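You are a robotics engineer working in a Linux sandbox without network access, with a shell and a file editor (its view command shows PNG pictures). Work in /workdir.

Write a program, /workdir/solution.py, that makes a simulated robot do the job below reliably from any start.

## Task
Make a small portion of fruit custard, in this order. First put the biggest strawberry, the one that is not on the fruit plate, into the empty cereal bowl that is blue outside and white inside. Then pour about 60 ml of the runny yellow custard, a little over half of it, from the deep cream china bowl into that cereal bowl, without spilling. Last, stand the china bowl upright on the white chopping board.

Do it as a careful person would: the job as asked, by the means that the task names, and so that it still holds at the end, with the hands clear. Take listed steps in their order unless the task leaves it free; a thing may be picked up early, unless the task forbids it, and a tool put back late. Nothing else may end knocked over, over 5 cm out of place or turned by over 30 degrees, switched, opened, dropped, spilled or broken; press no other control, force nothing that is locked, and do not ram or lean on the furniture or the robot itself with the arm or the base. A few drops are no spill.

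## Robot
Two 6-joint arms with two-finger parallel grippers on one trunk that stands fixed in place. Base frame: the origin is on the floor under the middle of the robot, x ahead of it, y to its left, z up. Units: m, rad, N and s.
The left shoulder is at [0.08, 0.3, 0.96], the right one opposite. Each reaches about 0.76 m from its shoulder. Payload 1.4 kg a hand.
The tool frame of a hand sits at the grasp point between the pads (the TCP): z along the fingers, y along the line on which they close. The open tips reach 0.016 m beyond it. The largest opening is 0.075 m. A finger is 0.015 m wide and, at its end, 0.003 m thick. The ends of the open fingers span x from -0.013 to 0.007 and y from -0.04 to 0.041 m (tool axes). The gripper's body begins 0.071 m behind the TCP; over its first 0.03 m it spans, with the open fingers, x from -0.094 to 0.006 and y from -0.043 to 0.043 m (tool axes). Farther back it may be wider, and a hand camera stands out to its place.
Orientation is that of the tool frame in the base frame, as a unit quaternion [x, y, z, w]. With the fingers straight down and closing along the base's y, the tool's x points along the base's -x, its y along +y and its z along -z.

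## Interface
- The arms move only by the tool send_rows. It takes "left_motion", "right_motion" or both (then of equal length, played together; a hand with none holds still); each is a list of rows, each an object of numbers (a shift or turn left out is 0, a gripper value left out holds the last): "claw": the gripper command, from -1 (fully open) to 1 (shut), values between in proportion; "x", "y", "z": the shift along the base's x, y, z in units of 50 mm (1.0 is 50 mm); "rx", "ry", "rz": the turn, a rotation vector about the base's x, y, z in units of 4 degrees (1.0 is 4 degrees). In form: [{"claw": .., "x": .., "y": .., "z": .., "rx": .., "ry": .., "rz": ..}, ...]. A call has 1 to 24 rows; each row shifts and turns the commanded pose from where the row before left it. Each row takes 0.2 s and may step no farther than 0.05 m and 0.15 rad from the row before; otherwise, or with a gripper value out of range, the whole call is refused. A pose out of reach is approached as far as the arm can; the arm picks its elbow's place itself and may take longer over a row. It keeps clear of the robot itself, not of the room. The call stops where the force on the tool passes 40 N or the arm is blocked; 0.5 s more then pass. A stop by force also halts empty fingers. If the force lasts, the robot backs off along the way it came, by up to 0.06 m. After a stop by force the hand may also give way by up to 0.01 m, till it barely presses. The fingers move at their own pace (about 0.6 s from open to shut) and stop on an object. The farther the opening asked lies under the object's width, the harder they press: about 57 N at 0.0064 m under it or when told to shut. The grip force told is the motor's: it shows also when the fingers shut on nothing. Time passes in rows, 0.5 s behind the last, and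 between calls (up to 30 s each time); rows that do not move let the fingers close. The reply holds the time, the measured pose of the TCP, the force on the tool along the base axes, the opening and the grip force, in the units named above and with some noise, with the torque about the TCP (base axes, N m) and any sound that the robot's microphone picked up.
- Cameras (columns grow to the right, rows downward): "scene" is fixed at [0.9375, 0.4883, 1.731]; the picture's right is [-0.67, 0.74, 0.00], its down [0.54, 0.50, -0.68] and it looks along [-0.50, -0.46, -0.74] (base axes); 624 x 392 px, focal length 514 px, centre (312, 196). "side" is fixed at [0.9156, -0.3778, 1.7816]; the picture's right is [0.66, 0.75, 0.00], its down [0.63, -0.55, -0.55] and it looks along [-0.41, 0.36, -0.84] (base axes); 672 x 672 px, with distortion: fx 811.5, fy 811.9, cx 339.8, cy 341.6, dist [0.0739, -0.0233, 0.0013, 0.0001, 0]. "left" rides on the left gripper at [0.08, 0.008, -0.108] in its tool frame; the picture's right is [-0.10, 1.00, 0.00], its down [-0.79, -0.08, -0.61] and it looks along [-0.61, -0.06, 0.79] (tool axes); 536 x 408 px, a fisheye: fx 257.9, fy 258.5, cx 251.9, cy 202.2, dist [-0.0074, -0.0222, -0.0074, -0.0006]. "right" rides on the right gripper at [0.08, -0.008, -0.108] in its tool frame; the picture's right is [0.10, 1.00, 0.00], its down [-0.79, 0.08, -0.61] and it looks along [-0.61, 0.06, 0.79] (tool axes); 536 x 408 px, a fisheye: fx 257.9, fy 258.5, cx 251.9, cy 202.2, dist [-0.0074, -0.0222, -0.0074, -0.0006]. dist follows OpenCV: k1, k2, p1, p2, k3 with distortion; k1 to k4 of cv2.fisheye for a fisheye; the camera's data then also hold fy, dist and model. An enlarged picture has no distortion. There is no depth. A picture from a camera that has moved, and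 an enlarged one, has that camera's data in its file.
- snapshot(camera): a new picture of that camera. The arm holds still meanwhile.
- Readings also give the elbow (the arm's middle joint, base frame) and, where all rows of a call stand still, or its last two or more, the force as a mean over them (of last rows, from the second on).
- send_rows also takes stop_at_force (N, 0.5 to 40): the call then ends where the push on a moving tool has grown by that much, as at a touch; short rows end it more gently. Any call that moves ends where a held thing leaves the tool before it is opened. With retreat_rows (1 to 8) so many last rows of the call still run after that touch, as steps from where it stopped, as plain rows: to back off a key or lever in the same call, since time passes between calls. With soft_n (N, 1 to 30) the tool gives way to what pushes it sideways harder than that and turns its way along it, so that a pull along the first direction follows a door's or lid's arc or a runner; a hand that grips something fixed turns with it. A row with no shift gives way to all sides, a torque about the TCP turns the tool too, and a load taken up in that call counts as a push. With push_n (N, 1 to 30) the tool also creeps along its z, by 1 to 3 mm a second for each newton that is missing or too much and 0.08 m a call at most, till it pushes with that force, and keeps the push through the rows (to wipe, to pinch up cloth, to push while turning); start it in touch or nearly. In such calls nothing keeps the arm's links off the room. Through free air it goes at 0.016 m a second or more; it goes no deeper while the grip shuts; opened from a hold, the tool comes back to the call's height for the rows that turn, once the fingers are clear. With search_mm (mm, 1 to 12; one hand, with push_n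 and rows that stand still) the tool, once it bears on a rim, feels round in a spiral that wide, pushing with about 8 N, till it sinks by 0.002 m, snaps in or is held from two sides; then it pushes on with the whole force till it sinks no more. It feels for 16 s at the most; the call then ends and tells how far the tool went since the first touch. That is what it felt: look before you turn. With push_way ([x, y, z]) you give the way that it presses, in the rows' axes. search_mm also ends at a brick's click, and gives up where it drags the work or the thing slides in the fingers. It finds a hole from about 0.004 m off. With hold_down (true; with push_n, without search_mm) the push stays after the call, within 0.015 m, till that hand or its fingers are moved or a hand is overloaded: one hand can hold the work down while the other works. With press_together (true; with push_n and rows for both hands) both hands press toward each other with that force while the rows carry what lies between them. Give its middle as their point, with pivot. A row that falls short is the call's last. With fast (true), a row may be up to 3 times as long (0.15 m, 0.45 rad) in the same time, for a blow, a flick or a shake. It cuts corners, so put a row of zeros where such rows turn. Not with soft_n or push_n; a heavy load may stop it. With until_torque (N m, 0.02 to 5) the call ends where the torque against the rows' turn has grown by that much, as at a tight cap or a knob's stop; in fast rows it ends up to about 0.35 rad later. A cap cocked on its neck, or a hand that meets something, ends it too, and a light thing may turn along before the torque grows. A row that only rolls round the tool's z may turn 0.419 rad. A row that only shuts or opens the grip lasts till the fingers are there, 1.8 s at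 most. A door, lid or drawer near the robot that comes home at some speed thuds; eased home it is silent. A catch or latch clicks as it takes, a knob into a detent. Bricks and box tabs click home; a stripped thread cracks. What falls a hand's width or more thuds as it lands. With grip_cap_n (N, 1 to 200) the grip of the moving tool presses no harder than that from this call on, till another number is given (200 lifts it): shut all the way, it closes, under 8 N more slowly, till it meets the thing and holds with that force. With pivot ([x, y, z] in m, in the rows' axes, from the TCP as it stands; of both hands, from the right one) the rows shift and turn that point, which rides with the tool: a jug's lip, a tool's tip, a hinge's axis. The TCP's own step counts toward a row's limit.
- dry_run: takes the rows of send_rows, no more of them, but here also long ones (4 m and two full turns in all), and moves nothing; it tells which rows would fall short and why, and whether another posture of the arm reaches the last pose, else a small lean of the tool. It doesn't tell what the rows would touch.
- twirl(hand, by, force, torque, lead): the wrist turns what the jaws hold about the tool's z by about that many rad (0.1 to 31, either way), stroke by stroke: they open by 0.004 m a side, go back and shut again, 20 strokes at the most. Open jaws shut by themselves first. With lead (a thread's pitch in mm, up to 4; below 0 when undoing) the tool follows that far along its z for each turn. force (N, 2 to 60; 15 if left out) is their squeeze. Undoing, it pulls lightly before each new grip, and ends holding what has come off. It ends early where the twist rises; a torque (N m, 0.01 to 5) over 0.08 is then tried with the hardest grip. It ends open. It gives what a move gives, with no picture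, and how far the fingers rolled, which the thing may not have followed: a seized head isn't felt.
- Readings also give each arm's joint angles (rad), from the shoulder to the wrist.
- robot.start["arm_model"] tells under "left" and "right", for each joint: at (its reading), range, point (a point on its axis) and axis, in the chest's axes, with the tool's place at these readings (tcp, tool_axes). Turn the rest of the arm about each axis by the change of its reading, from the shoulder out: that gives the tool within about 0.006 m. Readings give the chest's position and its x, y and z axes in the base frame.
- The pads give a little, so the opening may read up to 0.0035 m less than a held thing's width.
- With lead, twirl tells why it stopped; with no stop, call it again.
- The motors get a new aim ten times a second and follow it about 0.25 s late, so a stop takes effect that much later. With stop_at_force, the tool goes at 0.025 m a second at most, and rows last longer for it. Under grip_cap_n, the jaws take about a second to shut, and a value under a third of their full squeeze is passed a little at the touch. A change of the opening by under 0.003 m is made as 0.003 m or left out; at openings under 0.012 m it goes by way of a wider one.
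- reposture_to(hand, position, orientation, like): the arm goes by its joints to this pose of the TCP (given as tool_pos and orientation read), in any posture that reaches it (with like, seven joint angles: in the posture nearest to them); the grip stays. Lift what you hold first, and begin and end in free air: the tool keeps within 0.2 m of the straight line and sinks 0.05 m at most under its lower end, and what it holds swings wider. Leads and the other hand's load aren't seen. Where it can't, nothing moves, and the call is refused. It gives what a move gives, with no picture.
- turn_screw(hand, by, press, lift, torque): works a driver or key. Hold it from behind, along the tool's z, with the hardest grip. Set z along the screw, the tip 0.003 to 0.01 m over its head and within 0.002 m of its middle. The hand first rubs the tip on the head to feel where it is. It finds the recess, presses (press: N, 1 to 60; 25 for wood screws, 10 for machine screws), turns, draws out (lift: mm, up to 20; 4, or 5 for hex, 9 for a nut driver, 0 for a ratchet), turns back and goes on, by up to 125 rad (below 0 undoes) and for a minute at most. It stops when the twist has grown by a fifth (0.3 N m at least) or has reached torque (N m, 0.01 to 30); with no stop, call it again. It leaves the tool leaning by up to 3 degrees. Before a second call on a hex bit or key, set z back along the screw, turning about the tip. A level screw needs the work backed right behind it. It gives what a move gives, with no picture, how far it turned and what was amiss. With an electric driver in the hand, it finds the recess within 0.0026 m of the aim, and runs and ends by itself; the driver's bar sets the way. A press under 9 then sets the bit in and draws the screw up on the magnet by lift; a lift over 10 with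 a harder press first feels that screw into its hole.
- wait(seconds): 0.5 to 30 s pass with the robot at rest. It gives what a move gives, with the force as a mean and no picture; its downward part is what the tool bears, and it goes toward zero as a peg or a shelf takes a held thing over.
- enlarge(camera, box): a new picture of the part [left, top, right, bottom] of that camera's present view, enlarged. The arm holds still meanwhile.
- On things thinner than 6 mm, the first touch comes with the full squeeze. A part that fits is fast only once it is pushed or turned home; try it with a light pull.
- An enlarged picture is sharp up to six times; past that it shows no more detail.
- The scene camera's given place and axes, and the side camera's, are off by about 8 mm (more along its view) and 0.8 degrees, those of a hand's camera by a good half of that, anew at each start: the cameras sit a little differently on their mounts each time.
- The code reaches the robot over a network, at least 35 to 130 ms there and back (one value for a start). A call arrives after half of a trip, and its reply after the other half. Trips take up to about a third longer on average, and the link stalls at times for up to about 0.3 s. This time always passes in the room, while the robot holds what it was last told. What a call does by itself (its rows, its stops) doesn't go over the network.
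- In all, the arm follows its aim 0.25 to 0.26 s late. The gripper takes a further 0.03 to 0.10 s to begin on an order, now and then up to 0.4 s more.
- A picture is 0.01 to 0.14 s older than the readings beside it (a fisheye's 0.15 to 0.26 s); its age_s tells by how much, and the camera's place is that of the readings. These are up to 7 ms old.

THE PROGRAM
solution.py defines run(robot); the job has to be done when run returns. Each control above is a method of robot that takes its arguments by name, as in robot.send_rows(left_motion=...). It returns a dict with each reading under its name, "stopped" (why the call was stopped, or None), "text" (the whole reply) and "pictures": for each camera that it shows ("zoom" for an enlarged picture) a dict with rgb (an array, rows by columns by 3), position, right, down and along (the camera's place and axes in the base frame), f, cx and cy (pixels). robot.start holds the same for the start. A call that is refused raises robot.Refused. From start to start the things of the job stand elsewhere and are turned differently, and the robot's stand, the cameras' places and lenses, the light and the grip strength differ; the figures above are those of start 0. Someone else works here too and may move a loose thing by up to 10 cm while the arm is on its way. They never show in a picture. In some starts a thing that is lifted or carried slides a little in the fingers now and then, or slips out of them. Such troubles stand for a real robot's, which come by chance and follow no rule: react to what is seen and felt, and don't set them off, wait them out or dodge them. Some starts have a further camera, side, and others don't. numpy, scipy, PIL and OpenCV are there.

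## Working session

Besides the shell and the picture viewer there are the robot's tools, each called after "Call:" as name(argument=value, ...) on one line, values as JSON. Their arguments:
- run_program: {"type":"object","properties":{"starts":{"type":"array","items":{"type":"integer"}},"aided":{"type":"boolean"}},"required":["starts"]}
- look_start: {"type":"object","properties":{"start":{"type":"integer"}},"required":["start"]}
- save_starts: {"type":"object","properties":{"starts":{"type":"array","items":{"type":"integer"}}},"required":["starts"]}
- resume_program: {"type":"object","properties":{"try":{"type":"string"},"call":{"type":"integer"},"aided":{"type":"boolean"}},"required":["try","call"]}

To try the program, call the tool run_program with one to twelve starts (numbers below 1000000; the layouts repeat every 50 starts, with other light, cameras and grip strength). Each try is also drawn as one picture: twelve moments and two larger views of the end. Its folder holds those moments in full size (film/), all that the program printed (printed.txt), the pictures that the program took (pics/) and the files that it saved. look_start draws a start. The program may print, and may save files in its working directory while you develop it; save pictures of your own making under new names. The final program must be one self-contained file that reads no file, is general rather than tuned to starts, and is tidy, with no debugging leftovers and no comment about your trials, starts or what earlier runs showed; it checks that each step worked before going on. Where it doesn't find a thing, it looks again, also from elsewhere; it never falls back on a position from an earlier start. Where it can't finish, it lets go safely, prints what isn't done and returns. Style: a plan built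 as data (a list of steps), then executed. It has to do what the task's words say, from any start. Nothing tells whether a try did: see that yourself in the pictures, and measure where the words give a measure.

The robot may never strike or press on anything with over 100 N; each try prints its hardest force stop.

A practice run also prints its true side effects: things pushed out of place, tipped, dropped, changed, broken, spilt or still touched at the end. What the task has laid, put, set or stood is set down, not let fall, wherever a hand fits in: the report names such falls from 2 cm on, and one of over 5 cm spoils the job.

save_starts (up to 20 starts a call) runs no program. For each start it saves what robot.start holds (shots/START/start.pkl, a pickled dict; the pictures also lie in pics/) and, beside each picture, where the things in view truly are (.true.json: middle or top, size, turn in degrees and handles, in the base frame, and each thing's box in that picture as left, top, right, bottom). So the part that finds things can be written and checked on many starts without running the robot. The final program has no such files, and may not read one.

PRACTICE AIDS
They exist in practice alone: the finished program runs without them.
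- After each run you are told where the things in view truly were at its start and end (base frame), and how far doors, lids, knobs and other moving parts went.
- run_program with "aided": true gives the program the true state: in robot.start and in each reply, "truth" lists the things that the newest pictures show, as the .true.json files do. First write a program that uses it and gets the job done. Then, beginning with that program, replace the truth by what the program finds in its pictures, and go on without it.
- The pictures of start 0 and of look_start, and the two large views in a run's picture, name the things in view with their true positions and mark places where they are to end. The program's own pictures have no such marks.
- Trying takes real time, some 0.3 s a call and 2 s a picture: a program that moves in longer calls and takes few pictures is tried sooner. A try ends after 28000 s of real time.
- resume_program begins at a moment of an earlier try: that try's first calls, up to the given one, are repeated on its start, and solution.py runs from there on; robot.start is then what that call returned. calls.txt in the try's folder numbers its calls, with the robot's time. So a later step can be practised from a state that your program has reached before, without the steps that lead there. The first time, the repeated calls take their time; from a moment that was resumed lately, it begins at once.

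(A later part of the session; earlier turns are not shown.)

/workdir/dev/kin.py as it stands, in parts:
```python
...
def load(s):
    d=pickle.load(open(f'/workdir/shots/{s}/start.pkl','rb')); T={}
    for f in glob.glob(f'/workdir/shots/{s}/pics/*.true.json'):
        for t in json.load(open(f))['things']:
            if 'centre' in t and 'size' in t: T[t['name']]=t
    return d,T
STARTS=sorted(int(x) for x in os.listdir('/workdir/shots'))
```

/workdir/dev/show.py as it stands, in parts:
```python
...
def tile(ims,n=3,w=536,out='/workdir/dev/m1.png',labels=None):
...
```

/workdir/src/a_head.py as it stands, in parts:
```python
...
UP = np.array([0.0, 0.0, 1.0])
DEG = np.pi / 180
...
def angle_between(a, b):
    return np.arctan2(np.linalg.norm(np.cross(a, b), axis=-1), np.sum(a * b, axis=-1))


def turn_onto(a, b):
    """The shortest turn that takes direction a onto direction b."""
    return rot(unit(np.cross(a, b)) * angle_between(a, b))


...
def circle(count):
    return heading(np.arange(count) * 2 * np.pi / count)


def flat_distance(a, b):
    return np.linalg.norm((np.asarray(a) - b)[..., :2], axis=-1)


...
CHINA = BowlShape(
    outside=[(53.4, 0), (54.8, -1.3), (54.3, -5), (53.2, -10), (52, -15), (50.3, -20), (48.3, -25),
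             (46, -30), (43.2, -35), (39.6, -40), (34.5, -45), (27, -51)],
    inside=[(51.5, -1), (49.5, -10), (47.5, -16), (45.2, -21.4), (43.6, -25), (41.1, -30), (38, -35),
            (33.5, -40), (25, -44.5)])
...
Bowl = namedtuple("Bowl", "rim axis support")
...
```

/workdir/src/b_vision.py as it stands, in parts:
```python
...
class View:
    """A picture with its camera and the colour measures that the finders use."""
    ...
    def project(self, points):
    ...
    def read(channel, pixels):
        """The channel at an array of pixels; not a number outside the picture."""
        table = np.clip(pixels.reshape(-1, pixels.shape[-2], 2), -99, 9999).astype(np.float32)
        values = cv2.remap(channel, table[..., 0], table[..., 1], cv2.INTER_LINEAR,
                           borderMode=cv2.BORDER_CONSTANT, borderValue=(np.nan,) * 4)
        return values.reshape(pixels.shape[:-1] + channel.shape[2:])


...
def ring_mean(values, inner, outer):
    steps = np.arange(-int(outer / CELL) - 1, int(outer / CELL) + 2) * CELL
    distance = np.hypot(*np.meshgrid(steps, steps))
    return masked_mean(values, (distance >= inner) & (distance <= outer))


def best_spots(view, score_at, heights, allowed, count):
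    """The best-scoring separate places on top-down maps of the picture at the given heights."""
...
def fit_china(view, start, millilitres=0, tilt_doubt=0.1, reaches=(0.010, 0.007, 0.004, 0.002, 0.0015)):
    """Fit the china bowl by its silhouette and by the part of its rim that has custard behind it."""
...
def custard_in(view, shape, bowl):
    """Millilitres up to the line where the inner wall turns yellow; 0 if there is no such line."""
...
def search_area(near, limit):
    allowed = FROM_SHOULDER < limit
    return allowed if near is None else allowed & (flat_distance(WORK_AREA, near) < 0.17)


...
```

```bash
cd /workdir; cat src/b_vision.py; cat dev/t6.py
```

```text
# ---------------------------------------------------------------- pictures

class View:
    """A picture with its camera and the colour measures that the finders use."""

    def __init__(self, picture):
        self.position = np.array(picture["position"], float)
        axes = np.column_stack([picture["right"], picture["down"], picture["along"]])
        self.axes = Rotation.from_matrix(axes).as_matrix()
        self.focal = np.array([picture["f"], picture.get("fy", picture["f"])])
        self.centre = np.array([picture["cx"], picture["cy"]]) - 0.5
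        self.model, self.dist = picture.get("model"), picture.get("dist")
        self.size = np.array(picture["rgb"].shape[1::-1])
        rgb = cv2.GaussianBlur(picture["rgb"].astype(np.float32), (0, 0), 0.8)
        red, green, blue = np.moveaxis(rgb, -1, 0)
        self.log = np.log(rgb + 10)
        self.light = np.log(red + 10)
        self.yellow = (np.minimum(red, green) - blue) / ((red + green) / 2 + 10)
        self.red = (red - np.maximum(green, blue)) / (red + 10)
        self.blue = (blue - np.maximum(red, 0.7 * green)) / (blue + 10)

    def turn_about(self, point, turn):
        self.position = point + turn @ (self.position - point)
        self.axes = turn @ self.axes

    def project(self, points):
        local = (np.asarray(points, float) - self.position) @ self.axes
        across, ahead = local[..., :2], local[..., 2:]
        k = self.dist
        if self.model == "fisheye":
            angle = np.arctan2(np.linalg.norm(across, axis=-1, keepdims=True), ahead)
            s = np.minimum(angle ** 2, 1.7)
            plane = unit(across) * angle * (1 + s * (k[0] + s * (k[1] + s * (k[2] + s * k[3]))))
            plane = np.where(angle > 1.1, 10.0, plane)
        else:
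            plane = across / np.maximum(ahead, 1e-3)
            if self.model:
                s = np.minimum(np.sum(plane ** 2, axis=-1, keepdims=True), 1)
                plane = plane * (1 + s * (k[0] + s * (k[1] + s * k[4])))
        return plane * self.focal + self.centre

    def shows(self, points, margin=2):
        pixels = self.project(points)
        return np.all((pixels >= margin) & (pixels < self.size - margin), axis=-1)

    @staticmethod
    def read(channel, pixels):
        """The channel at an array of pixels; not a number outside the picture."""
        table = np.clip(pixels.reshape(-1, pixels.shape[-2], 2), -99, 9999).astype(np.float32)
        values = cv2.remap(channel, table[..., 0], table[..., 1], cv2.INTER_LINEAR,
                           borderMode=cv2.BORDER_CONSTANT, borderValue=(np.nan,) * 4)
        return values.reshape(pixels.shape[:-1] + channel.shape[2:])


CELL = 0.004
WORK_AREA = np.stack(np.meshgrid(np.arange(0.20, 0.92, CELL), np.arange(-0.70, 0.70, CELL), [0.0],
                                 indexing="ij"), axis=-1)[:, :, 0]
SHOULDERS = np.array([[0.08, 0.3, 0.96], [0.08, -0.3, 0.96]])
FROM_SHOULDER = np.min([flat_distance(WORK_AREA, s) for s in SHOULDERS], axis=0)


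def masked_mean(values, kernel, least=0.5):
    """Mean of a top-down map under a kernel; not a number where too little of it is in view."""
    kernel = kernel.astype(np.float32) / kernel.sum()
    seen = np.isfinite(values).astype(np.float32)
    total, share = (cv2.filter2D(m, -1, kernel, borderType=cv2.BORDER_CONSTANT)
                    for m in (np.nan_to_num(values), seen))
    return np.where(share > least, total / np.maximum(share, 1e-3), np.nan)


def ring_mean(values, inner, outer):
    steps = np.arange(-int(outer / CELL) - 1, int(outer / CELL) + 2) * CELL
    distance = np.hypot(*np.meshgrid(steps, steps))
    return masked_mean(values, (distance >= inner) & (distance <= outer))


def best_spots(view, score_at, heights, allowed, count):
    """The best-scoring separate places on top-down maps of the picture at the given heights."""
    scores = np.array([score_at(view.project(WORK_AREA + UP * z)) for z in heights])
    scores = np.where(allowed & np.isfinite(scores), scores, 0)
    spots = []
    while len(spots) < count and scores.max() > 0:
        k, i, j = np.unravel_index(scores.argmax(), scores.shape)
        spots.append(WORK_AREA[i, j] + UP * heights[k])
        scores[:, flat_distance(WORK_AREA, spots[-1]) < 0.05] = 0
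    return spots


def find_edges(view, channel, points, next_points, middle, reach):
    """For points on an outline: the nearest strong edge in the picture, its normal and its strength."""
    pixels = view.project(points)
    along = unit(view.project(next_points) - pixels)
    normals = np.column_stack([along[:, 1], -along[:, 0]])
    normals *= np.sign(np.sum((pixels - view.project(middle)) * normals, axis=1, keepdims=True))
    steps = np.arange(-np.ceil(reach) - 1, np.ceil(reach) + 1.1, 0.5)
    profile = view.read(channel, pixels[:, None] + steps[:, None] * normals[:, None])
    drop = np.nan_to_num(profile[:, :-4] - profile[:, 4:])
    if drop.ndim == 3:
        drop = np.linalg.norm(drop * [0.7, 0.7, 0.4], axis=-1)
    steps = steps[2:-2]
    peak = np.clip((drop * np.exp(-0.5 * (steps / steps[-1]) ** 2)).argmax(axis=1), 1, len(steps) - 2)
    before, top, after = (drop[np.arange(len(drop)), peak + k] for k in (-1, 0, 1))
    shift = steps[peak] + 0.25 * np.clip((before - after) / np.minimum(before - 2 * top + after, -1e-6), -2, 2)
    return pixels + shift[:, None] * normals, normals, top


def fit_outline(view, shape, outlines, start, reaches, tilt_doubt):
    """Move a bowl's model until its outlines lie on edges in the picture.

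    outlines(eye) gives (channel, points, next points) in the bowl's frame for a camera at eye.
    """
    upright = turn_onto(UP, start.axis)
    x = np.concatenate([start.rim, [0, 0]])

    def frame(x):
        return upright @ rot([x[3], x[4], 0])

    for reach in reaches:
        rim, axes = x[:3], frame(x)
        scale = np.ptp(view.project(rim + circle(16) * shape.radius @ axes.T), axis=0).max() / (2 * shape.radius)
        if not view.shows(rim, -50) or scale > 1e4:
            return Bowl(start.rim, start.axis, 0.0)
        parts = [(points, *find_edges(view, channel, rim + points @ axes.T, rim + onward @ axes.T,
                                      rim + points.mean(axis=0) @ axes.T, max(reach * scale, 2.5)))
                 for channel, points, onward in outlines((view.position - rim) @ axes) if len(points) > 5]
        model, found, normals, strength = (np.concatenate(column) for column in zip(*parts))
        weight = np.clip(strength / 0.15, 0, 1)

        def misses(x):
            return np.sum((view.project(x[:3] + model @ frame(x).T) - found) * normals, axis=1)

        softness = max(0.6, reach * scale / 6)
        x = least_squares(
            lambda x: np.concatenate([softness * np.arctan(misses(x) / softness) * weight, x[3:] / tilt_doubt]),
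            x, x_scale=[0.01, 0.01, 0.01, 0.1, 0.1], max_nfev=20).x
    confirmed = (np.abs(misses(x)) < max(1.0, 0.0007 * scale)) & (strength > 0.05)
    return Bowl(x[:3], frame(x)[:, 2], confirmed.mean())


def rim_crossing(eye, points):
    """How far from a bowl's axis the lines of sight to points pass the plane of its rim."""
    return np.linalg.norm(points[..., :2] + (eye - points)[..., :2]
                          * (-points[..., 2:] / (eye[2] - points[..., 2:])), axis=-1)


def fit_cereal(view, start, reaches=(0.016, 0.010, 0.005, 0.003, 0.002)):
    rim = circle(120) * CEREAL.outside[0, 0] - UP * 0.0004
    return fit_outline(view, CEREAL, lambda eye: [(view.light, rim, np.roll(rim, -1, axis=0))],
                       start, reaches, tilt_doubt=0.15)


def fit_china(view, start, millilitres=0, tilt_doubt=0.1, reaches=(0.010, 0.007, 0.004, 0.002, 0.0015)):
    """Fit the china bowl by its silhouette and by the part of its rim that has custard behind it."""
    level = CHINA.level_of(millilitres)
    lip = circle(120) * CHINA.inside[0, 0] + UP * CHINA.inside[0, 1]

    def outlines(eye):
        sight = (CHINA.skin - eye) @ turn_onto(UP, unit(-eye))
        flat = sight[:, :2] / sight[:, 2:]
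        hull = cv2.convexHull(flat.astype(np.float32), returnPoints=False)[:, 0]
        hull = np.append(hull, hull[0])
        length = np.concatenate([[0], np.cumsum(np.linalg.norm(np.diff(flat[hull], axis=0), axis=1))])
        marks = np.linspace(0, length[-1], 120, endpoint=False)
        points, onward = (np.column_stack([np.interp(m, length, c) for c in CHINA.skin[hull].T])
                          for m in (marks, marks + length[-1] / 500))
        behind = lip + (lip - eye) * (level - lip[0, 2]) / min(lip[0, 2] - eye[2], -1e-4)
        edged = (flat_distance(behind, 0) < CHINA.inner_radius(level) - 0.005) & (millilitres > 0)
        return [(view.log, points, onward), (view.yellow, lip[edged], np.roll(lip, -1, axis=0)[edged])]

    return fit_outline(view, CHINA, outlines, start, reaches, tilt_doubt)


def wall_in_view(view, shape, bowl, levels):
    """Pixels of a bowl's inner wall, level by level all round, and which of them the rim leaves in sight."""
    axes = turn_onto(UP, bowl.axis)
    points = circle(120) * shape.inner_radius(levels)[:, None, None] + UP * levels[:, None, None]
    in_sight = rim_crossing((view.position - bowl.rim) @ axes, points) < shape.inside[0, 0] - 0.002
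    return view.project(bowl.rim + points @ axes.T), in_sight


def custard_in(view, shape, bowl):
    """Millilitres up to the line where the inner wall turns yellow; 0 if there is no such line."""
    levels = np.arange(shape.floor, -0.008, 0.0001)
    pixels, in_sight = wall_in_view(view, shape, bowl, levels)
    yellow = np.where(in_sight, view.read(view.yellow, pixels), np.nan)
    step = np.clip(yellow[:-12] - yellow[12:], -0.3, 0.3)
    count = np.isfinite(step).sum(axis=1)
    line = np.nansum(step, axis=1) / np.maximum(count, 25)
    if line.max() < 0.04:
        return 0.0
    near = np.abs(np.arange(len(line)) - line.argmax()) <= 12
    weight = np.maximum(line - 0.6 * line.max(), 0) * near
    return shape.millilitres(np.sum(levels[6:-6] * weight) / weight.sum())


def search_area(near, limit):
    allowed = FROM_SHOULDER < limit
    return allowed if near is None else allowed & (flat_distance(WORK_AREA, near) < 0.17)


def find_cereal(view, near=None, slack=(0,)):
    """The bowl that is white inside and blue outside."""
    def score(pixels):
        light = view.read(view.light, pixels)
        outside = ring_mean(light, 0.078, 0.092)
        return np.minimum(ring_mean(light, 0.058, 0.071), ring_mean(light, 0, 0.058) + 0.3) - outside

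    heights = COUNTER_Z + CEREAL.height + np.array(slack)
    found = []
    for spot in best_spots(view, score, heights, search_area(near, 0.82), 3):
        bowl = fit_cereal(view, Bowl(spot, UP, 0))
        blue = np.nan_to_num(view.read(view.blue, view.project(bowl.rim + CEREAL.skin[72:360])))
        if bowl.support > 0.5 and angle_between(bowl.axis, UP) < 12 * DEG and np.mean(blue > 0.25) > 0.04:
            found.append(bowl)
    return max(found, key=lambda bowl: bowl.support, default=None)


def find_china(view, near=None, slack=(0,), stand_z=COUNTER_Z, millilitres=105):
    """The cream bowl with custard in it."""
    def score(pixels):
        light, yellow = view.read(view.light, pixels), view.read(view.yellow, pixels)
        paler = ring_mean(light, 0.040, 0.053) - ring_mean(light, 0.058, 0.072)
        yellower = ring_mean(yellow, 0, 0.050) - ring_mean(yellow, 0.056, 0.072)
        return np.maximum(yellower, 0) * (np.clip(paler, -0.3, 1) + 0.5)

    heights = stand_z + CHINA.height + np.array(slack)
    found = []
    for spot in best_spots(view, score, heights, search_area(near, 0.80), 3):
        bowl = fit_china(view, Bowl(spot, UP, 0), millilitres)
        if bowl.support > 0.5 and angle_between(bowl.axis, UP) < 12 * DEG and custard_in(view, CHINA, bowl):
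            found.append(bowl)
    return max(found, key=lambda bowl: bowl.support, default=None)


def red_blob(view, spot):
    """Direction and apparent radius (rad) of the red patch that the camera sees at spot."""
    sight = spot - view.position
    steps = np.linspace(-1, 1, 121) * 2.6 * BERRY_RADIUS / np.linalg.norm(sight)
    frame = turn_onto(UP, unit(sight))
    rays = np.stack(np.meshgrid(steps, steps, [1.0]), axis=-1)[:, :, 0] @ frame.T
    red = np.nan_to_num(view.read(view.red, view.project(view.position + rays)))
    mask = (red > 0.62 * np.percentile(red[45:76, 45:76], 85)) & (red > 0.25)
    mask = cv2.morphologyEx(mask.astype(np.uint8), cv2.MORPH_OPEN, np.ones((5, 5), np.uint8))
    contours = cv2.findContours(mask, cv2.RETR_EXTERNAL, cv2.CHAIN_APPROX_NONE)[0]
    if not contours:
        return None
    moments = cv2.moments(cv2.convexHull(max(contours, key=cv2.contourArea)))
    x, y = (np.interp(moments[m] / moments["m00"], np.arange(121), steps) for m in ("m10", "m01"))
    return unit(frame @ [x, y, 1]), np.sqrt(moments["m00"] / np.pi) * (steps[1] - steps[0])


def find_berry(view, near=None, height_doubt=0.002):
    """The strawberry that lies by itself on the counter; its distance follows from its height and size."""
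    height = COUNTER_Z + BERRY_RADIUS

    def score(pixels):
        red = np.clip((view.read(view.red, pixels) - 0.3) / 0.2, 0, 1)
        return ring_mean(red, 0, 0.016) - 4 * ring_mean(red, 0.040, 0.075) - 0.3

    for spot in best_spots(view, score, [height], search_area(near, 0.70), 3):
        blob = red_blob(view, spot)
        if blob is None:
            continue
        ray, radius = blob
        by_size, by_height = BERRY_RADIUS / np.sin(radius), (height - view.position[2]) / ray[2]
        if 0.7 < by_size / by_height < 1.4:
            weights = [(0.04 * by_size) ** -2, (height_doubt / ray[2]) ** -2]
            return view.position + ray * np.average([by_size, by_height], weights=weights)
    return None


def find_board(view, near=None):
    """The chopping board: an even, pale rectangle of its size with darker surroundings."""
    light = view.read(view.log[..., 1].copy(), view.project(WORK_AREA + UP * BOARD_Z))
    filled = np.nan_to_num(light)
    rough = np.minimum(np.abs(light - cv2.medianBlur(filled, 5)), 0.06)
    tinted = np.abs(view.read(view.yellow, view.project(WORK_AREA + UP * BOARD_Z)))
    pale = np.clip(light - np.nanpercentile(light, 50) - 0.2, -0.3, 0.5) - 8 * rough - np.maximum(tinted - 0.15, 0)
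    pale = np.nan_to_num(np.where(np.isfinite(light), pale, 0)).astype(np.float32)
    steps = np.arange(-52, 53) * CELL
    x, y = np.meshgrid(steps, steps, indexing="ij")
    allowed = search_area(near, 0.72)
    best = None
    for yaw in np.arange(0, 180, 3) * DEG:
        beyond = np.maximum(np.abs(x * np.cos(yaw) + y * np.sin(yaw)) - BOARD_SIZE[0] / 2,
                            np.abs(y * np.cos(yaw) - x * np.sin(yaw)) - BOARD_SIZE[1] / 2)
        inside, border, around = beyond < 0, (beyond < 0) & (beyond > -0.015), (beyond >= 0) & (beyond < 0.015)
        kernel = inside / inside.sum() + border / border.sum() - around / around.sum()
        score = cv2.filter2D(pale, -1, kernel.astype(np.float32), borderType=cv2.BORDER_CONSTANT) * allowed
        if best is None or score.max() > best.support:
            best = Board(WORK_AREA[np.unravel_index(score.argmax(), score.shape)] + UP * BOARD_Z, yaw, score.max())
    return best if best.support > 0.3 else None

import sys,time
exec(open('../src/a_head.py').read()+open('../src/b_vision.py').read())
from kin import load,STARTS
np.set_printoptions(suppress=True,linewidth=200)
f=lambda a:'none' if a is None else ' '.join('%4.0f'%(1000*x) for x in a)
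for s in STARTS:
    d,T=load(s); txt=f'{s:2d}'
    for cam in ('scene','side'):
        v=View(d['pictures'][cam]); t0=time.time()
        b=find_berry(v); c=find_cereal(v); k=find_china(v); bo=find_board(v); t=lambda n:np.array(T[n]['centre'])
        def onplane(b,z): return v.position+(b.rim-v.position)*(z-v.position[2])/(b.rim[2]-v.position[2])
        txt+=' || S '+f(None if b is None else (b-t('big strawberry'))[:2])
        txt+=' C '+(f((onplane(c,0.968)-t('cereal bowl'))[:2])+' %.2f'%c.support if c else 'none')
        txt+=' D '+(f((onplane(k,0.951)-t('deep china bowl'))[:2])+' %.2f %3.0fml'%(k.support,custard_in(v,CHINA,k)) if k else 'none')
        txt+=' B '+(f((bo.centre-t('chopping board'))[:2])+' %3.0f %.2f'%((bo.yaw/DEG-T['chopping board']['yaw']+90)%180-90,bo.support) if bo else 'none')
    print(txt,'%.1fs'%(time.time()-t0))
```

```bash
cd /workdir; cat dev/lib0.py; cat dev/fastik.py; cat dev/kin.py; cat dev/show.py; cat dev/t5.py; cat solution.py
```

```text
import numpy as np, pickle
from scipy.spatial.transform import Rotation as Rot
J=[0,1,3,4,5,6]
def skew(a): return np.array([[0,-a[2],a[1]],[a[2],0,-a[0]],[-a[1],a[0],0]])
def unit(v): return np.asarray(v,float)/np.linalg.norm(v)
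def rot(v): return Rot.from_rotvec(v).as_matrix()
def Rz(a): return rot([0,0,a])
class Arm:
    def __init__(s,start,side):
        m=start['arm_model'][side]; c=np.array(start['chest position']); s.side=side
        s.at=np.array(m['at'])[J]; s.lo,s.hi=np.array(m['range'])[J].T
        s.pt=np.array(m['point'])[J]+c; ax=np.array(m['axis'])[J]; s.ax=ax/np.linalg.norm(ax,axis=1)[:,None]
        s.tcp=np.array(m['tcp'])+c; s.R0=Rot.from_matrix(np.array(m['tool_axes']).T).as_matrix()
        s.K=[skew(a) for a in s.ax]; s.K2=[k@k for k in s.K]
    def fk(s,q):
        R=np.eye(3); t=np.zeros(3); P=np.empty((6,3)); A=np.empty((6,3))
        for i in range(6):
            P[i]=R@s.pt[i]+t; A[i]=R@s.ax[i]
            d=q[i]-s.at[i]
            R=R@(np.eye(3)+np.sin(d)*s.K[i]+(1-np.cos(d))*s.K2[i]); t=P[i]-R@s.pt[i]
        return R@s.tcp+t,R@s.R0,P,A
    def ik(s,p,R,q=None,it=60,m=0.0):
        if q is None:
            q=s.at.copy(); q[0]=np.arctan2(p[1]-s.pt[0][1],p[0]-0.06)*s.ax[0][2]; q[1]=0.6;q[2]=1.2;q[3]=0.5
        q=q.copy()
        for _ in range(it):
            pp,RR,P,A=s.fk(q)
            e=np.r_[p-pp,0.2*Rot.from_matrix(R@RR.T).as_rotvec()]
            if e@e<1e-8: break
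            Jm=np.vstack([np.cross(A,pp-P).T,0.2*A.T])
            dq=np.linalg.solve(Jm.T@Jm+1e-4*np.eye(6),Jm.T@e)
            dq*=min(1,0.5/np.abs(dq).max())
            q=np.clip(q+dq,s.lo+m,s.hi-m)
        return q,np.linalg.norm(e)
class Hand:
    def __init__(s,robot,side,st):
        s.robot=robot; s.side=side; s.arm=Arm(robot.start,side); s.st=st
    @property
    def p(s): return np.array(s.st[s.side+'_tool_pos'])
    @property
    def R(s): return Rot.from_quat(s.st[s.side+'_orientation']).as_matrix()
    @property
    def q(s): return np.array(s.st[s.side+'_joint angles'])[J]
    def send(s,rows,**k):
        for i in range(0,len(rows),24):
            r=s.robot.send_rows(**{s.side+'_motion':rows[i:i+24]},**k); s.st.update(r)
            odd=[l for l in r['text'].split('\n') if not l.startswith(('time_s','left_','right_','chest','right joints allow','left joints allow'))]
            if odd or r['stopped']: print('   !',r['stopped'],odd)
            if r['stopped']: break
        return r
    def follow(s,poses,p0=None,R0=None,**k):
        p,R=(s.p,s.R) if p0 is None else (p0,R0); rows=[]
        for pp,RR in poses:
            d=(pp-p)/0.05; w=np.degrees(Rot.from_matrix(RR@R.T).as_rotvec())/4
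            rows.append(dict(zip(('x','y','z','rx','ry','rz'),map(float,np.r_[d,w])))); p,R=pp,RR
        return s.send(rows,**k)
    def line(s,p,R=None,step=0.02,turn=0.08,**k):
        p=np.array(p,float); R=s.R if R is None else R; w=Rot.from_matrix(R@s.R.T).as_rotvec()
        n=int(max(1,np.ceil(np.linalg.norm(p-s.p)/step),np.ceil(np.linalg.norm(w)/turn)))
        return s.follow([(s.p+(p-s.p)*t,rot(w*t)@s.R) for t in np.arange(1,n+1)/n],**k)
    def joints(s,q):
        for n in range(2,200):
            P=[s.arm.fk(s.q+(q-s.q)*t)[:2] for t in np.arange(n+1)/n]
            if all(np.linalg.norm(a[0]-b[0])<0.04 and Rot.from_matrix(a[1]@b[1].T).magnitude()<0.13 for a,b in zip(P,P[1:])): break
        return s.follow(P[1:],*P[0])
    def goto(s,p,R):
        q,e=s.arm.ik(np.array(p,float),R,m=0.03)
        if e>1e-3: print('unreachable',e,q)
        return s.joints(q)
    def err(s,p,R): return ((s.p-p)*1000).round(1),np.degrees(Rot.from_matrix(s.R@R.T).as_rotvec()).round(1)
def project(cam,P):
    P=np.asarray(P,float)-cam['position']; x,y,z=P@cam['right'],P@cam['down'],P@cam['along']
    a,b=x/z,y/z
    if cam.get('model')=='fisheye':
        r=np.hypot(x,y); th=np.arctan2(r,z); k=cam['dist']; t2=th*th
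        f=th*(1+t2*(k[0]+t2*(k[1]+t2*(k[2]+t2*k[3]))))/np.maximum(r,1e-9); a,b=x*f,y*f
    elif cam.get('model')=='radial':
        k1,k2,p1,p2,k3=cam['dist']; r2=a*a+b*b; g=1+r2*(k1+r2*(k2+r2*k3))
        a,b=a*g+2*p1*a*b+p2*(r2+2*a*a),b*g+p1*(r2+2*b*b)+2*p2*a*b
    return np.stack([cam['f']*a+cam['cx'],cam.get('fy',cam['f'])*b+cam['cy']],-1)
def zoom(robot,name,cam,p,rad):
    c=project(cam,p); h=cam['f']*rad/np.linalg.norm(np.array(p)-cam['position']); H,W=cam['rgb'].shape[:2]
    box=[int(max(0,c[0]-h)),int(max(0,c[1]-h)),int(min(W,c[0]+h)),int(min(H,c[1]+h))]
    return robot.enlarge(camera=name,box=box)['pictures']['zoom']
import numpy as np
from scipy.spatial.transform import Rotation as Rot
J=[0,1,3,4,5,6]
def skew(a): return np.array([[0,-a[2],a[1]],[a[2],0,-a[0]],[-a[1],a[0],0]])
class Arm:
    def __init__(s,start,side):
        m=start['arm_model'][side]; c=np.array(start['chest position']); s.side=side
        s.at=np.array(m['at'])[J]; s.lo,s.hi=np.array(m['range'])[J].T
        s.pt=np.array(m['point'])[J]+c; ax=np.array(m['axis'])[J]; s.ax=ax/np.linalg.norm(ax,axis=1)[:,None]
        s.tcp=np.array(m['tcp'])+c; s.R0=Rot.from_matrix(np.array(m['tool_axes']).T).as_matrix()
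        s.K=np.array([skew(a) for a in s.ax]); s.K2=s.K@s.K
    def fk(s,q):
        n=len(q); R=np.broadcast_to(np.eye(3),(n,3,3)); t=np.zeros((n,3)); P=np.empty((n,6,3)); A=np.empty((n,6,3))
        for i in range(6):
            P[:,i]=R@s.pt[i]+t; A[:,i]=R@s.ax[i]
            d=(q[:,i]-s.at[i])[:,None,None]
            R=R@(np.eye(3)+np.sin(d)*s.K[i]+(1-np.cos(d))*s.K2[i]); t=P[:,i]-R@s.pt[i]
        return R@s.tcp+t,R@s.R0,P,A
    def ik(s,p,R,it=30,m=0.08):
        n=len(p); q=np.tile(np.array([0,0.6,1.2,0.5,1.57,0]),(n,1)); q[:,0]=np.arctan2(p[:,1]-s.pt[0][1],p[:,0]-0.06)*s.ax[0][2]
        lo=s.lo+m; lo[2]=0.3
        for _ in range(it):
            pp,RR,P,A=s.fk(q)
            e=np.c_[p-pp,0.2*Rot.from_matrix(R@RR.transpose(0,2,1)).as_rotvec()]
            Jt=np.concatenate([np.cross(A,pp[:,None]-P),0.2*A],2)
            dq=np.linalg.solve(Jt@Jt.transpose(0,2,1)+1e-4*np.eye(6),Jt@e[...,None])[...,0]
            dq*=np.minimum(1,0.5/np.maximum(np.abs(dq).max(1,keepdims=True),1e-9))
            q=np.clip(q+dq,lo,s.hi-m)
        return q,np.linalg.norm(e,axis=1)
import numpy as np, pickle, json, glob, os
from scipy.spatial.transform import Rotation as Rot
J=[0,1,3,4,5,6]
def skew(a): return np.array([[0,-a[2],a[1]],[a[2],0,-a[0]],[-a[1],a[0],0]])
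class Arm:
    def __init__(s,start,side):
        m=start['arm_model'][side]; c=np.array(start['chest position'])
        s.at=np.array(m['at'])[J]; s.lo,s.hi=np.array(m['range'])[J].T
        s.pt=np.array(m['point'])[J]+c; ax=np.array(m['axis'])[J]; s.ax=ax/np.linalg.norm(ax,axis=1)[:,None]
        s.tcp=np.array(m['tcp'])+c; s.R0=Rot.from_matrix(np.array(m['tool_axes']).T).as_matrix()
        s.K=[skew(a) for a in s.ax]; s.K2=[k@k for k in s.K]
    def fk(s,q):
        R=np.eye(3); t=np.zeros(3); P=np.empty((6,3)); A=np.empty((6,3))
        for i in range(6):
            P[i]=R@s.pt[i]+t; A[i]=R@s.ax[i]
            d=q[i]-s.at[i]
            R=R@(np.eye(3)+np.sin(d)*s.K[i]+(1-np.cos(d))*s.K2[i]); t=P[i]-R@s.pt[i]
        return R@s.tcp+t,R@s.R0,P,A
    def ik(s,p,R,q=None,it=40,m=0.0):
        q=s.at.copy() if q is None else q.copy()
        for _ in range(it):
            pp,RR,P,A=s.fk(q)
            E=R@RR.T
            e=np.r_[p-pp,0.2*Rot.from_matrix(E).as_rotvec()]
            if e@e<1e-8: break
            Jm=np.vstack([np.cross(A,pp-P).T,0.2*A.T])
            dq=np.linalg.solve(Jm.T@Jm+1e-4*np.eye(6),Jm.T@e)
            dq*=min(1,0.5/np.abs(dq).max())
            q=np.clip(q+dq,s.lo+m,s.hi-m)
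        return q,np.linalg.norm(e)
def load(s):
    d=pickle.load(open(f'/workdir/shots/{s}/start.pkl','rb')); T={}
    for f in glob.glob(f'/workdir/shots/{s}/pics/*.true.json'):
        for t in json.load(open(f))['things']:
            if 'centre' in t and 'size' in t: T[t['name']]=t
    return d,T
STARTS=sorted(int(x) for x in os.listdir('/workdir/shots'))
import sys,pickle,glob,numpy as np,cv2
def tile(ims,n=3,w=536,out='/workdir/dev/m1.png',labels=None):
    T=[]
    for i,im in enumerate(ims):
        s=w/im.shape[1]; t=cv2.resize(np.ascontiguousarray(im),None,fx=s,fy=s,interpolation=cv2.INTER_AREA) if s!=1 else im.copy()
        if labels: cv2.putText(t,str(labels[i]),(4,16),0,0.5,(255,0,255),1)
        T.append(t)
    rows=[]
    for i in range(0,len(T),n):
        h=max(t.shape[0] for t in T[i:i+n]); r=np.zeros((h,w*n,3),np.uint8)
        for j,t in enumerate(T[i:i+n]): r[:t.shape[0],j*w:j*w+t.shape[1]]=t
        rows.append(r)
    cv2.imwrite(out,np.vstack(rows)[:,:,::-1])
def last(pat='*'): return sorted(glob.glob(f'/workdir/runs/{pat}'))[-1]
from kin import load,STARTS; from vis0 import *; from show import *
def rays(v,u):
    a=(u-v.c)/v.f; td=np.linalg.norm(a,axis=-1,keepdims=True); t=td.copy(); k=v.k
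    for _ in range(10): t2=t*t; t=td/(1+t2*(k[0]+t2*(k[1]+t2*(k[2]+t2*k[3]))))
    return np.concatenate([a/td*np.sin(t),np.cos(t)],-1)@v.R.T
ims=[]
for h in ('right','left'):
  tips={0:[],1:[]}; crops={0:[],1:[]}
  for s in STARTS:
    d,T=load(s); v=View(d['pictures'][h]); p=np.array(d[h+'_tool_pos']); R=Rot.from_quat(d[h+'_orientation']).as_matrix()
    v.pos=R.T@(v.pos-p); v.R=R.T@v.R; L=np.log(v.img.mean(-1)+5)
    for f,sg in enumerate((-1,1)):
        u0=v.project([0.005,sg*0.039,0.008]); 
        g=np.stack(np.meshgrid(np.arange(-25,25.1,0.5),np.arange(-25,25.1,0.5)),-1)+u0
        sc=0
        tl=-0.1 if h=='right' else 0.1
        for (a,b,n) in [((0,0),(0,0.01),(0,-1))]*4+[((-sg*3,4),(-sg*3+tl*30,34),(-sg,0)),((sg*2,1),(sg*20+tl*26,26),(sg*0.8,-0.6))]:
            for t in np.linspace(0,1,8 if b[1]>1 else 1):
                q=np.array(a)*(1-t)+np.array(b)*t; n=np.array(n,float)
                sc=sc+np.clip(v.sample(g+q+2*n,L)-v.sample(g+q-2*n,L),-1,0.5)
        i=np.unravel_index(sc.argmax(),sc.shape); u=g[i]; tips[f].append(u)
        crops[f].append(v.sample(np.stack(np.meshgrid(np.arange(-50,50,0.25),np.arange(-15,65,0.25)),-1)+u,L))
  for f,sg in enumerate((-1,1)):
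    t=np.array(tips[f]); m=t.mean(0); r=rays(v,m); P=v.pos+r*(sg*0.039-v.pos[1])/r[1]
    print(h,f,m,t.std(0),P.round(4)); M=np.mean(crops[f],0); M=((M-M.min())/(M.max()-M.min())*255).astype(np.uint8); M=np.dstack([M]*3)
    for P3,col in (([0.007,sg*.0405,0.006],(255,0,0)),([0.007,sg*.0375,0.006],(255,0,0)),([-0.006,sg*.0375,0.008],(0,255,0)),([0.007,sg*.046,-0.01],(255,0,0)),([0.007,sg*.051,-0.025],(255,0,0)),([-0.025,sg*.0378,-0.015],(0,255,0)),([-0.04,sg*.038,-0.032],(0,255,0))):
        cv2.circle(M,tuple(np.round((v.project(P3)-m+[50,15])*4).astype(int)),3,col,-1)
    ims.append(M)
  sep=np.array(tips[1])-np.array(tips[0]); print(sep.mean(0),sep.std(0))
tile(ims,n=4,w=400)
import numpy as np, pickle
from scipy.spatial.transform import Rotation as Rot
J=[0,1,3,4,5,6]
def skew(a): return np.array([[0,-a[2],a[1]],[a[2],0,-a[0]],[-a[1],a[0],0]])
def unit(v): return np.asarray(v,float)/np.linalg.norm(v)
def rot(v): return Rot.from_rotvec(v).as_matrix()
def Rz(a): return rot([0,0,a])
class Arm:
    def __init__(s,start,side):
        m=start['arm_model'][side]; c=np.array(start['chest position']); s.side=side
        s.at=np.array(m['at'])[J]; s.lo,s.hi=np.array(m['range'])[J].T
        s.pt=np.array(m['point'])[J]+c; ax=np.array(m['axis'])[J]; s.ax=ax/np.linalg.norm(ax,axis=1)[:,None]
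        s.tcp=np.array(m['tcp'])+c; s.R0=Rot.from_matrix(np.array(m['tool_axes']).T).as_matrix()
        s.K=[skew(a) for a in s.ax]; s.K2=[k@k for k in s.K]
    def fk(s,q):
        R=np.eye(3); t=np.zeros(3); P=np.empty((6,3)); A=np.empty((6,3))
        for i in range(6):
            P[i]=R@s.pt[i]+t; A[i]=R@s.ax[i]
            d=q[i]-s.at[i]
            R=R@(np.eye(3)+np.sin(d)*s.K[i]+(1-np.cos(d))*s.K2[i]); t=P[i]-R@s.pt[i]
        return R@s.tcp+t,R@s.R0,P,A
    def ik(s,p,R,q=None,it=60,m=0.0):
        if q is None:
            q=s.at.copy(); q[0]=np.arctan2(p[1]-s.pt[0][1],p[0]-0.06)*s.ax[0][2]; q[1]=0.6;q[2]=1.2;q[3]=0.5
        q=q.copy()
        for _ in range(it):
            pp,RR,P,A=s.fk(q)
            e=np.r_[p-pp,0.2*Rot.from_matrix(R@RR.T).as_rotvec()]
            if e@e<1e-8: break
            Jm=np.vstack([np.cross(A,pp-P).T,0.2*A.T])
            dq=np.linalg.solve(Jm.T@Jm+1e-4*np.eye(6),Jm.T@e)
            dq*=min(1,0.5/np.abs(dq).max())
            q=np.clip(q+dq,s.lo+m,s.hi-m)
        return q,np.linalg.norm(e)
class Hand:
    def __init__(s,robot,side,st):
        s.robot=robot; s.side=side; s.arm=Arm(robot.start,side); s.st=st
    @property
    def p(s): return np.array(s.st[s.side+'_tool_pos'])
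    @property
    def R(s): return Rot.from_quat(s.st[s.side+'_orientation']).as_matrix()
    @property
    def q(s): return np.array(s.st[s.side+'_joint angles'])[J]
    def send(s,rows,**k):
        for i in range(0,len(rows),24):
            r=s.robot.send_rows(**{s.side+'_motion':rows[i:i+24]},**k); s.st.update(r)
            odd=[l for l in r['text'].split('\n') if not l.startswith(('time_s','left_','right_','chest','right joints allow','left joints allow'))]
            if odd or r['stopped']: print('   !',r['stopped'],odd)
            if r['stopped']: break
        return r
    def follow(s,poses,p0=None,R0=None,**k):
        p,R=(s.p,s.R) if p0 is None else (p0,R0); rows=[]
        for pp,RR in poses:
            d=(pp-p)/0.05; w=np.degrees(Rot.from_matrix(RR@R.T).as_rotvec())/4
            rows.append(dict(zip(('x','y','z','rx','ry','rz'),map(float,np.r_[d,w])))); p,R=pp,RR
        return s.send(rows,**k)
    def line(s,p,R=None,step=0.02,turn=0.08,**k):
        p=np.array(p,float); R=s.R if R is None else R; w=Rot.from_matrix(R@s.R.T).as_rotvec()
        n=int(max(1,np.ceil(np.linalg.norm(p-s.p)/step),np.ceil(np.linalg.norm(w)/turn)))
        return s.follow([(s.p+(p-s.p)*t,rot(w*t)@s.R) for t in np.arange(1,n+1)/n],**k)
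    def joints(s,q):
        for n in range(2,200):
            P=[s.arm.fk(s.q+(q-s.q)*t)[:2] for t in np.arange(n+1)/n]
            if all(np.linalg.norm(a[0]-b[0])<0.04 and Rot.from_matrix(a[1]@b[1].T).magnitude()<0.13 for a,b in zip(P,P[1:])): break
        return s.follow(P[1:],*P[0])
    def goto(s,p,R):
        q,e=s.arm.ik(np.array(p,float),R,m=0.03)
        if e>1e-3: print('unreachable',e,q)
        return s.joints(q)
    def err(s,p,R): return ((s.p-p)*1000).round(1),np.degrees(Rot.from_matrix(s.R@R.T).as_rotvec()).round(1)
def project(cam,P):
    P=np.asarray(P,float)-cam['position']; x,y,z=P@cam['right'],P@cam['down'],P@cam['along']
    a,b=x/z,y/z
    if cam.get('model')=='fisheye':
        r=np.hypot(x,y); th=np.arctan2(r,z); k=cam['dist']; t2=th*th
        f=th*(1+t2*(k[0]+t2*(k[1]+t2*(k[2]+t2*k[3]))))/np.maximum(r,1e-9); a,b=x*f,y*f
    elif cam.get('model')=='radial':
        k1,k2,p1,p2,k3=cam['dist']; r2=a*a+b*b; g=1+r2*(k1+r2*(k2+r2*k3))
        a,b=a*g+2*p1*a*b+p2*(r2+2*a*a),b*g+p1*(r2+2*b*b)+2*p2*a*b
    return np.stack([cam['f']*a+cam['cx'],cam.get('fy',cam['f'])*b+cam['cy']],-1)
def zoom(robot,name,cam,p,rad):
    c=project(cam,p); h=cam['f']*rad/np.linalg.norm(np.array(p)-cam['position']); H,W=cam['rgb'].shape[:2]
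    box=[int(max(0,c[0]-h)),int(max(0,c[1]-h)),int(min(W,c[0]+h)),int(min(H,c[1]+h))]
    return robot.enlarge(camera=name,box=box)['pictures']['zoom']
UP=np.array([0,0,1.])
def grasp(alpha,beta=np.radians(13),depth=0.005):
    n=np.array([1,0,0.]);t=np.array([0,1,0.])
    w=-np.cos(beta)*UP+np.sin(beta)*n; nn=np.cos(beta)*n+np.sin(beta)*UP
    z=np.cos(alpha)*w+np.sin(alpha)*t; x=np.cross(nn,z)
    return np.array([-0.0532,0,0.0])+depth*w, np.c_[x,nn,z]
def viewpoint(hand,cam,C):
    rng=np.random.default_rng(0); a=hand.arm; best=(-9,None)
    cp=hand.R.T@(cam['position']-hand.p); cR=hand.R.T@np.c_[cam['right'],cam['down'],cam['along']]
    for i in range(6000):
        q=rng.uniform(a.lo+0.1,a.hi-0.1) if i<3000 else np.clip(best[1]+rng.normal(0,0.08,6),a.lo+0.1,a.hi-0.1)
        if i<3000: q[0]=rng.uniform(0,1); q[1]=rng.uniform(-0.3,0.9); q[2]=rng.uniform(0.4,1.8)
        p,R,P,A=a.fk(q); c=p+R@cp; d=C-c; l=unit((R@cR).T@d)
        pen=max(0,l[1]+0.3)+max(0,np.arccos(l[2])-0.65)+5*max(0,1.09-min(p[2],c[2]))+5*max(0,C[1]+0.12-min(p[1],c[1]))
        sc=np.arcsin(-unit(d)[2])-2*abs(np.linalg.norm(d)-0.3)-5*pen
        if sc>best[0]: best=(sc,q,c,np.degrees(np.arcsin(-unit(d)[2])))
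    print(best); return best[1]
def run(robot):
    st=dict(robot.start); H=Hand(robot,'right',st); L=Hand(robot,'left',st); out=[]; pics=robot.start['pictures']
    T={t['name']:np.array(t['centre']) for t in st['truth'] if 'centre' in t}
    D=T['deep china bowl'].copy(); D[2]=0.951; C=T['cereal bowl'].copy(); C[2]=0.968
    ql=viewpoint(L,pics['left'],C)
    L.line(L.p+[-0.02,0,0.13]); H.line(H.p+[-0.02,0,0.12]); L.joints(ql)
    lc=robot.snapshot(camera='left')['pictures']['left']
    def look(tag,P,rad):
        r=robot.wait(seconds=0.5); st.update(r)
        o=dict(tag=tag,p=H.p,R=H.R,t=r['time_s'],right=robot.snapshot(camera='right')['pictures']['right'],side=zoom(robot,'side',pics['side'],P,rad),scene=zoom(robot,'scene',pics['scene'],P,rad),left=zoom(robot,'left',lc,P,rad))
        o['truth']=[t for t in robot.wait(seconds=0.5)['truth'] if 'china' in t['name'] or 'cereal' in t['name']]
        print(tag,o['t'],st['right_width'],st['right_gripper_force'],st['right_wrist_force'],[{k:v for k,v in t.items() if k not in('name','size','yaw')} for t in o['truth']]); out.append(o)
    gp,gR=grasp(np.radians(-56)); B=Rz(np.radians(65))
    H.goto(D+B@gp+0.08*UP,B@gR); H.line(D+B@gp+0.05*UP,B@gR); H.send([{'claw':0.0}]); look('pre',D,0.1)
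    H.line(D+B@gp,B@gR,step=0.01); H.line(D+B@gp,B@gR); print(H.err(D+B@gp,B@gR)); look('at',D,0.1)
    H.send([{'claw':1.0}],grip_cap_n=40); look('shut',D,0.1)
    H.line(H.p+0.03*UP,step=0.005); look('lift',D+0.03*UP,0.1)
    ps=np.radians(45); dirn=np.array([np.cos(ps),np.sin(ps),0]); lip=0.054*dirn
    B0=Rz(np.radians(22+62)); w=B0@dirn
    def pose(tilt,h):
        Bm=B0@rot(np.cross(UP,dirn)*np.radians(tilt)); return C-0.015*w+h*UP+Bm@(gp-lip),Bm@gR
    H.line(H.p+0.085*UP,step=0.01)
    H.line(*pose(0,0.07),step=0.012,turn=0.04); look('over',C+0.02*UP,0.12)
    for tilt in (15,22,26,30,34,38,42,46,50,54,58,64):
        H.line(*pose(tilt,np.interp(tilt,[0,22,50],[0.07,0.052,0.035])),step=0.005,turn=0.02); robot.wait(seconds=2); look(f't{tilt}',C+0.01*UP,0.11)
    H.line(*pose(0,0.07),step=0.01,turn=0.05); look('back',C+0.02*UP,0.12)
    H.line(D+B@gp+0.11*UP,B@gR,step=0.012,turn=0.04); H.line(D+B@gp+0.002*UP,B@gR,step=0.008); H.send([{'claw':0.0}]); H.line(H.p+0.1*UP)
    look('end',C,0.1)
    pickle.dump(out,open('zooms.pkl','wb'))
```

```bash
cd /workdir/dev; cat > t7.py <<'EOF'
import sys,time
exec(open('../src/a_head.py').read()+open('../src/b_vision.py').read())
from kin import load,STARTS
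from show import tile
np.set_printoptions(suppress=True,linewidth=200)
f=lambda a:'none' if a is None else ' '.join('%4.0f'%(1000*x) for x in a)
ims=[];lab=[]
for s in STARTS:
    d,T=load(s)
    for cam in ('scene','side'):
        v=View(d['pictures'][cam]); t=np.array(T['deep china bowl']['centre']); t[2]=0.951
        def score(pixels):
            light, yellow = v.read(v.light, pixels), v.read(v.yellow, pixels)
            paler = ring_mean(light, 0.040, 0.053) - ring_mean(light, 0.058, 0.072)
            yellower = ring_mean(yellow, 0, 0.050) - ring_mean(yellow, 0.056, 0.072)
            return np.maximum(yellower, 0) * (np.clip(paler, -0.3, 1) + 0.5)
        spots=best_spots(v,score,[0.951],search_area(None,0.8),3)
        ds=[flat_distance(p,t) for p in spots]; i=int(np.argmin(ds))
        b=fit_china(v,Bowl(spots[i],UP,0),105)
        ml=custard_in(v,CHINA,b)
        ok=b.support>0.5 and angle_between(b.axis,UP)<12*DEG and ml>0 and ds[i]<0.04
        if not ok:
            print(s,cam,i,'%.3f'%ds[i],f(b.rim-t),'%.2f tilt %.0f ml %.0f'%(b.support,angle_between(b.axis,UP)/DEG,ml), v.position.round(2))
            c=v.project(t); x,y=int(c[0]),int(c[1]); im=cv2.copyMakeBorder(d['pictures'][cam]['rgb'],80,80,80,80,0)[y+20:y+140,x+20:x+140]
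            im=cv2.resize(im,None,fx=2,fy=2,interpolation=cv2.INTER_CUBIC)
            for u in v.project(b.rim+circle(24)*0.0548@turn_onto(UP,b.axis).T): cv2.circle(im,tuple(((u-[x-60,y-60]+0.5)*2).astype(int)),1,(255,0,255),-1)
            ims.append(im); lab.append(f'{s}{cam}')
tile(ims[:42],n=7,w=240,labels=lab)
EOF
python t7.py
```

```text
1 scene 0 0.008    0    0   25 1.00 tilt 1 ml 0 [ 0.16 -0.52  1.81]
1 side 0 0.232  110  389  150 0.66 tilt 6 ml 0 [0.89 0.57 1.55]
2 side 0 0.005   -1   -1   15 0.79 tilt 1 ml 0 [ 0.68 -0.57  1.7 ]
4 scene 0 0.012  -14  -10   11 1.00 tilt 1 ml 0 [ 0.23 -0.67  1.67]
5 scene 0 0.003    4   -5   19 1.00 tilt 2 ml 0 [ 0.7  -0.57  1.76]
7 scene 0 0.011    9   -8    3 1.00 tilt 1 ml 0 [ 0.86 -0.59  1.54]
8 scene 0 0.012  -13   -4    5 0.98 tilt 1 ml 0 [ 0.4  -0.71  1.62]
9 scene 2 0.024  -12    2   20 0.97 tilt 0 ml 0 [0.63 0.72 1.63]
9 side 0 0.005   -4   -1    5 1.00 tilt 1 ml 0 [ 0.41 -0.7   1.69]
12 scene 1 0.015   12   15   22 0.98 tilt 0 ml 0 [0.54 0.66 1.67]
12 side 0 0.006    4  -12   14 0.98 tilt 1 ml 0 [ 1.04 -0.86  1.88]
13 side 0 0.011   -7   -9   10 0.76 tilt 2 ml 0 [ 0.17 -0.47  1.73]
14 scene 0 0.287  113  425  138 0.69 tilt 6 ml 0 [0.84 0.61 1.53]
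15 side 0 0.006   -4   -5   -1 1.00 tilt 1 ml 0 [ 0.91 -0.3   1.79]
16 scene 0 0.007    6    3   14 0.96 tilt 1 ml 0 [ 0.74 -0.66  1.55]
17 scene 1 0.012    6    9    4 0.96 tilt 1 ml 0 [0.98 0.75 1.88]
19 scene 0 0.009  -23   -5   27 1.00 tilt 2 ml 0 [ 0.06 -0.57  1.68]
20 scene 1 0.023  -36   42   31 0.89 tilt 1 ml 0 [0.05 0.56 1.65]
21 scene 0 0.015   -0  -10   -1 0.96 tilt 1 ml 0 [ 0.58 -0.77  1.52]
21 side 0 0.226   64  421  151 0.62 tilt 4 ml 0 [0.61 0.75 1.52]
22 scene 0 0.015   11    8   14 1.00 tilt 1 ml 0 [ 0.85 -0.51  1.66]
23 side 0 0.012    3  -16   18 1.00 tilt 1 ml 0 [ 0.76 -0.51  1.79]
24 side 1 0.194  -82  120  222 0.68 tilt 4 ml 0 [-0.01 -0.32  1.76]
25 scene 1 0.027   -8   26   10 1.00 tilt 2 ml 0 [0.06 0.56 1.81]
25 side 0 0.019    8   13    8 1.00 tilt 1 ml 0 [ 0.18 -0.52  1.81]
26 scene 0 0.004   -9   27   36 1.00 tilt 2 ml 0 [0.37 0.57 1.79]
26 side 0 0.009    7    3   17 0.98 tilt 1 ml 0 [ 0.95 -0.44  1.69]
27 side 0 0.009   11   -3    8 1.00 tilt 0 ml 0 [ 0.69 -0.56  1.67]
28 scene 1 0.015  -13   38   40 1.00 tilt 2 ml 0 [0.38 0.62 1.79]
29 scene 0 0.227  115  376  151 0.69 tilt 4 ml 0 [0.58 0.73 1.54]
30 scene 0 0.016   17    3    6 1.00 tilt 1 ml 0 [ 0.04 -0.58  1.74]
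31 scene 0 0.004    5   -6   14 1.00 tilt 2 ml 0 [ 0.8  -0.49  1.73]
31 side 0 0.266  182  387  158 0.71 tilt 6 ml 0 [1.01 0.51 1.58]
33 scene 1 0.017   10   35   33 0.97 tilt 1 ml 0 [0.37 0.68 1.65]
34 scene 0 0.009    5    5    8 0.97 tilt 1 ml 0 [ 0.84 -0.54  1.64]
35 scene 0 0.010   11   -0    4 1.00 tilt 2 ml 0 [ 0.28 -0.6   1.75]
37 scene 0 0.006   -3  -13   17 0.96 tilt 1 ml 0 [ 0.43 -0.69  1.56]
38 scene 1 0.026   -7    8   33 0.91 tilt 1 ml 0 [0.04 0.53 1.73]
39 scene 1 0.019    6   20   20 0.98 tilt 2 ml 0 [0.83 0.53 1.73]
39 side 0 0.005    3   -5    6 1.00 tilt 1 ml 0 [ 0.68 -0.58  1.73]
```

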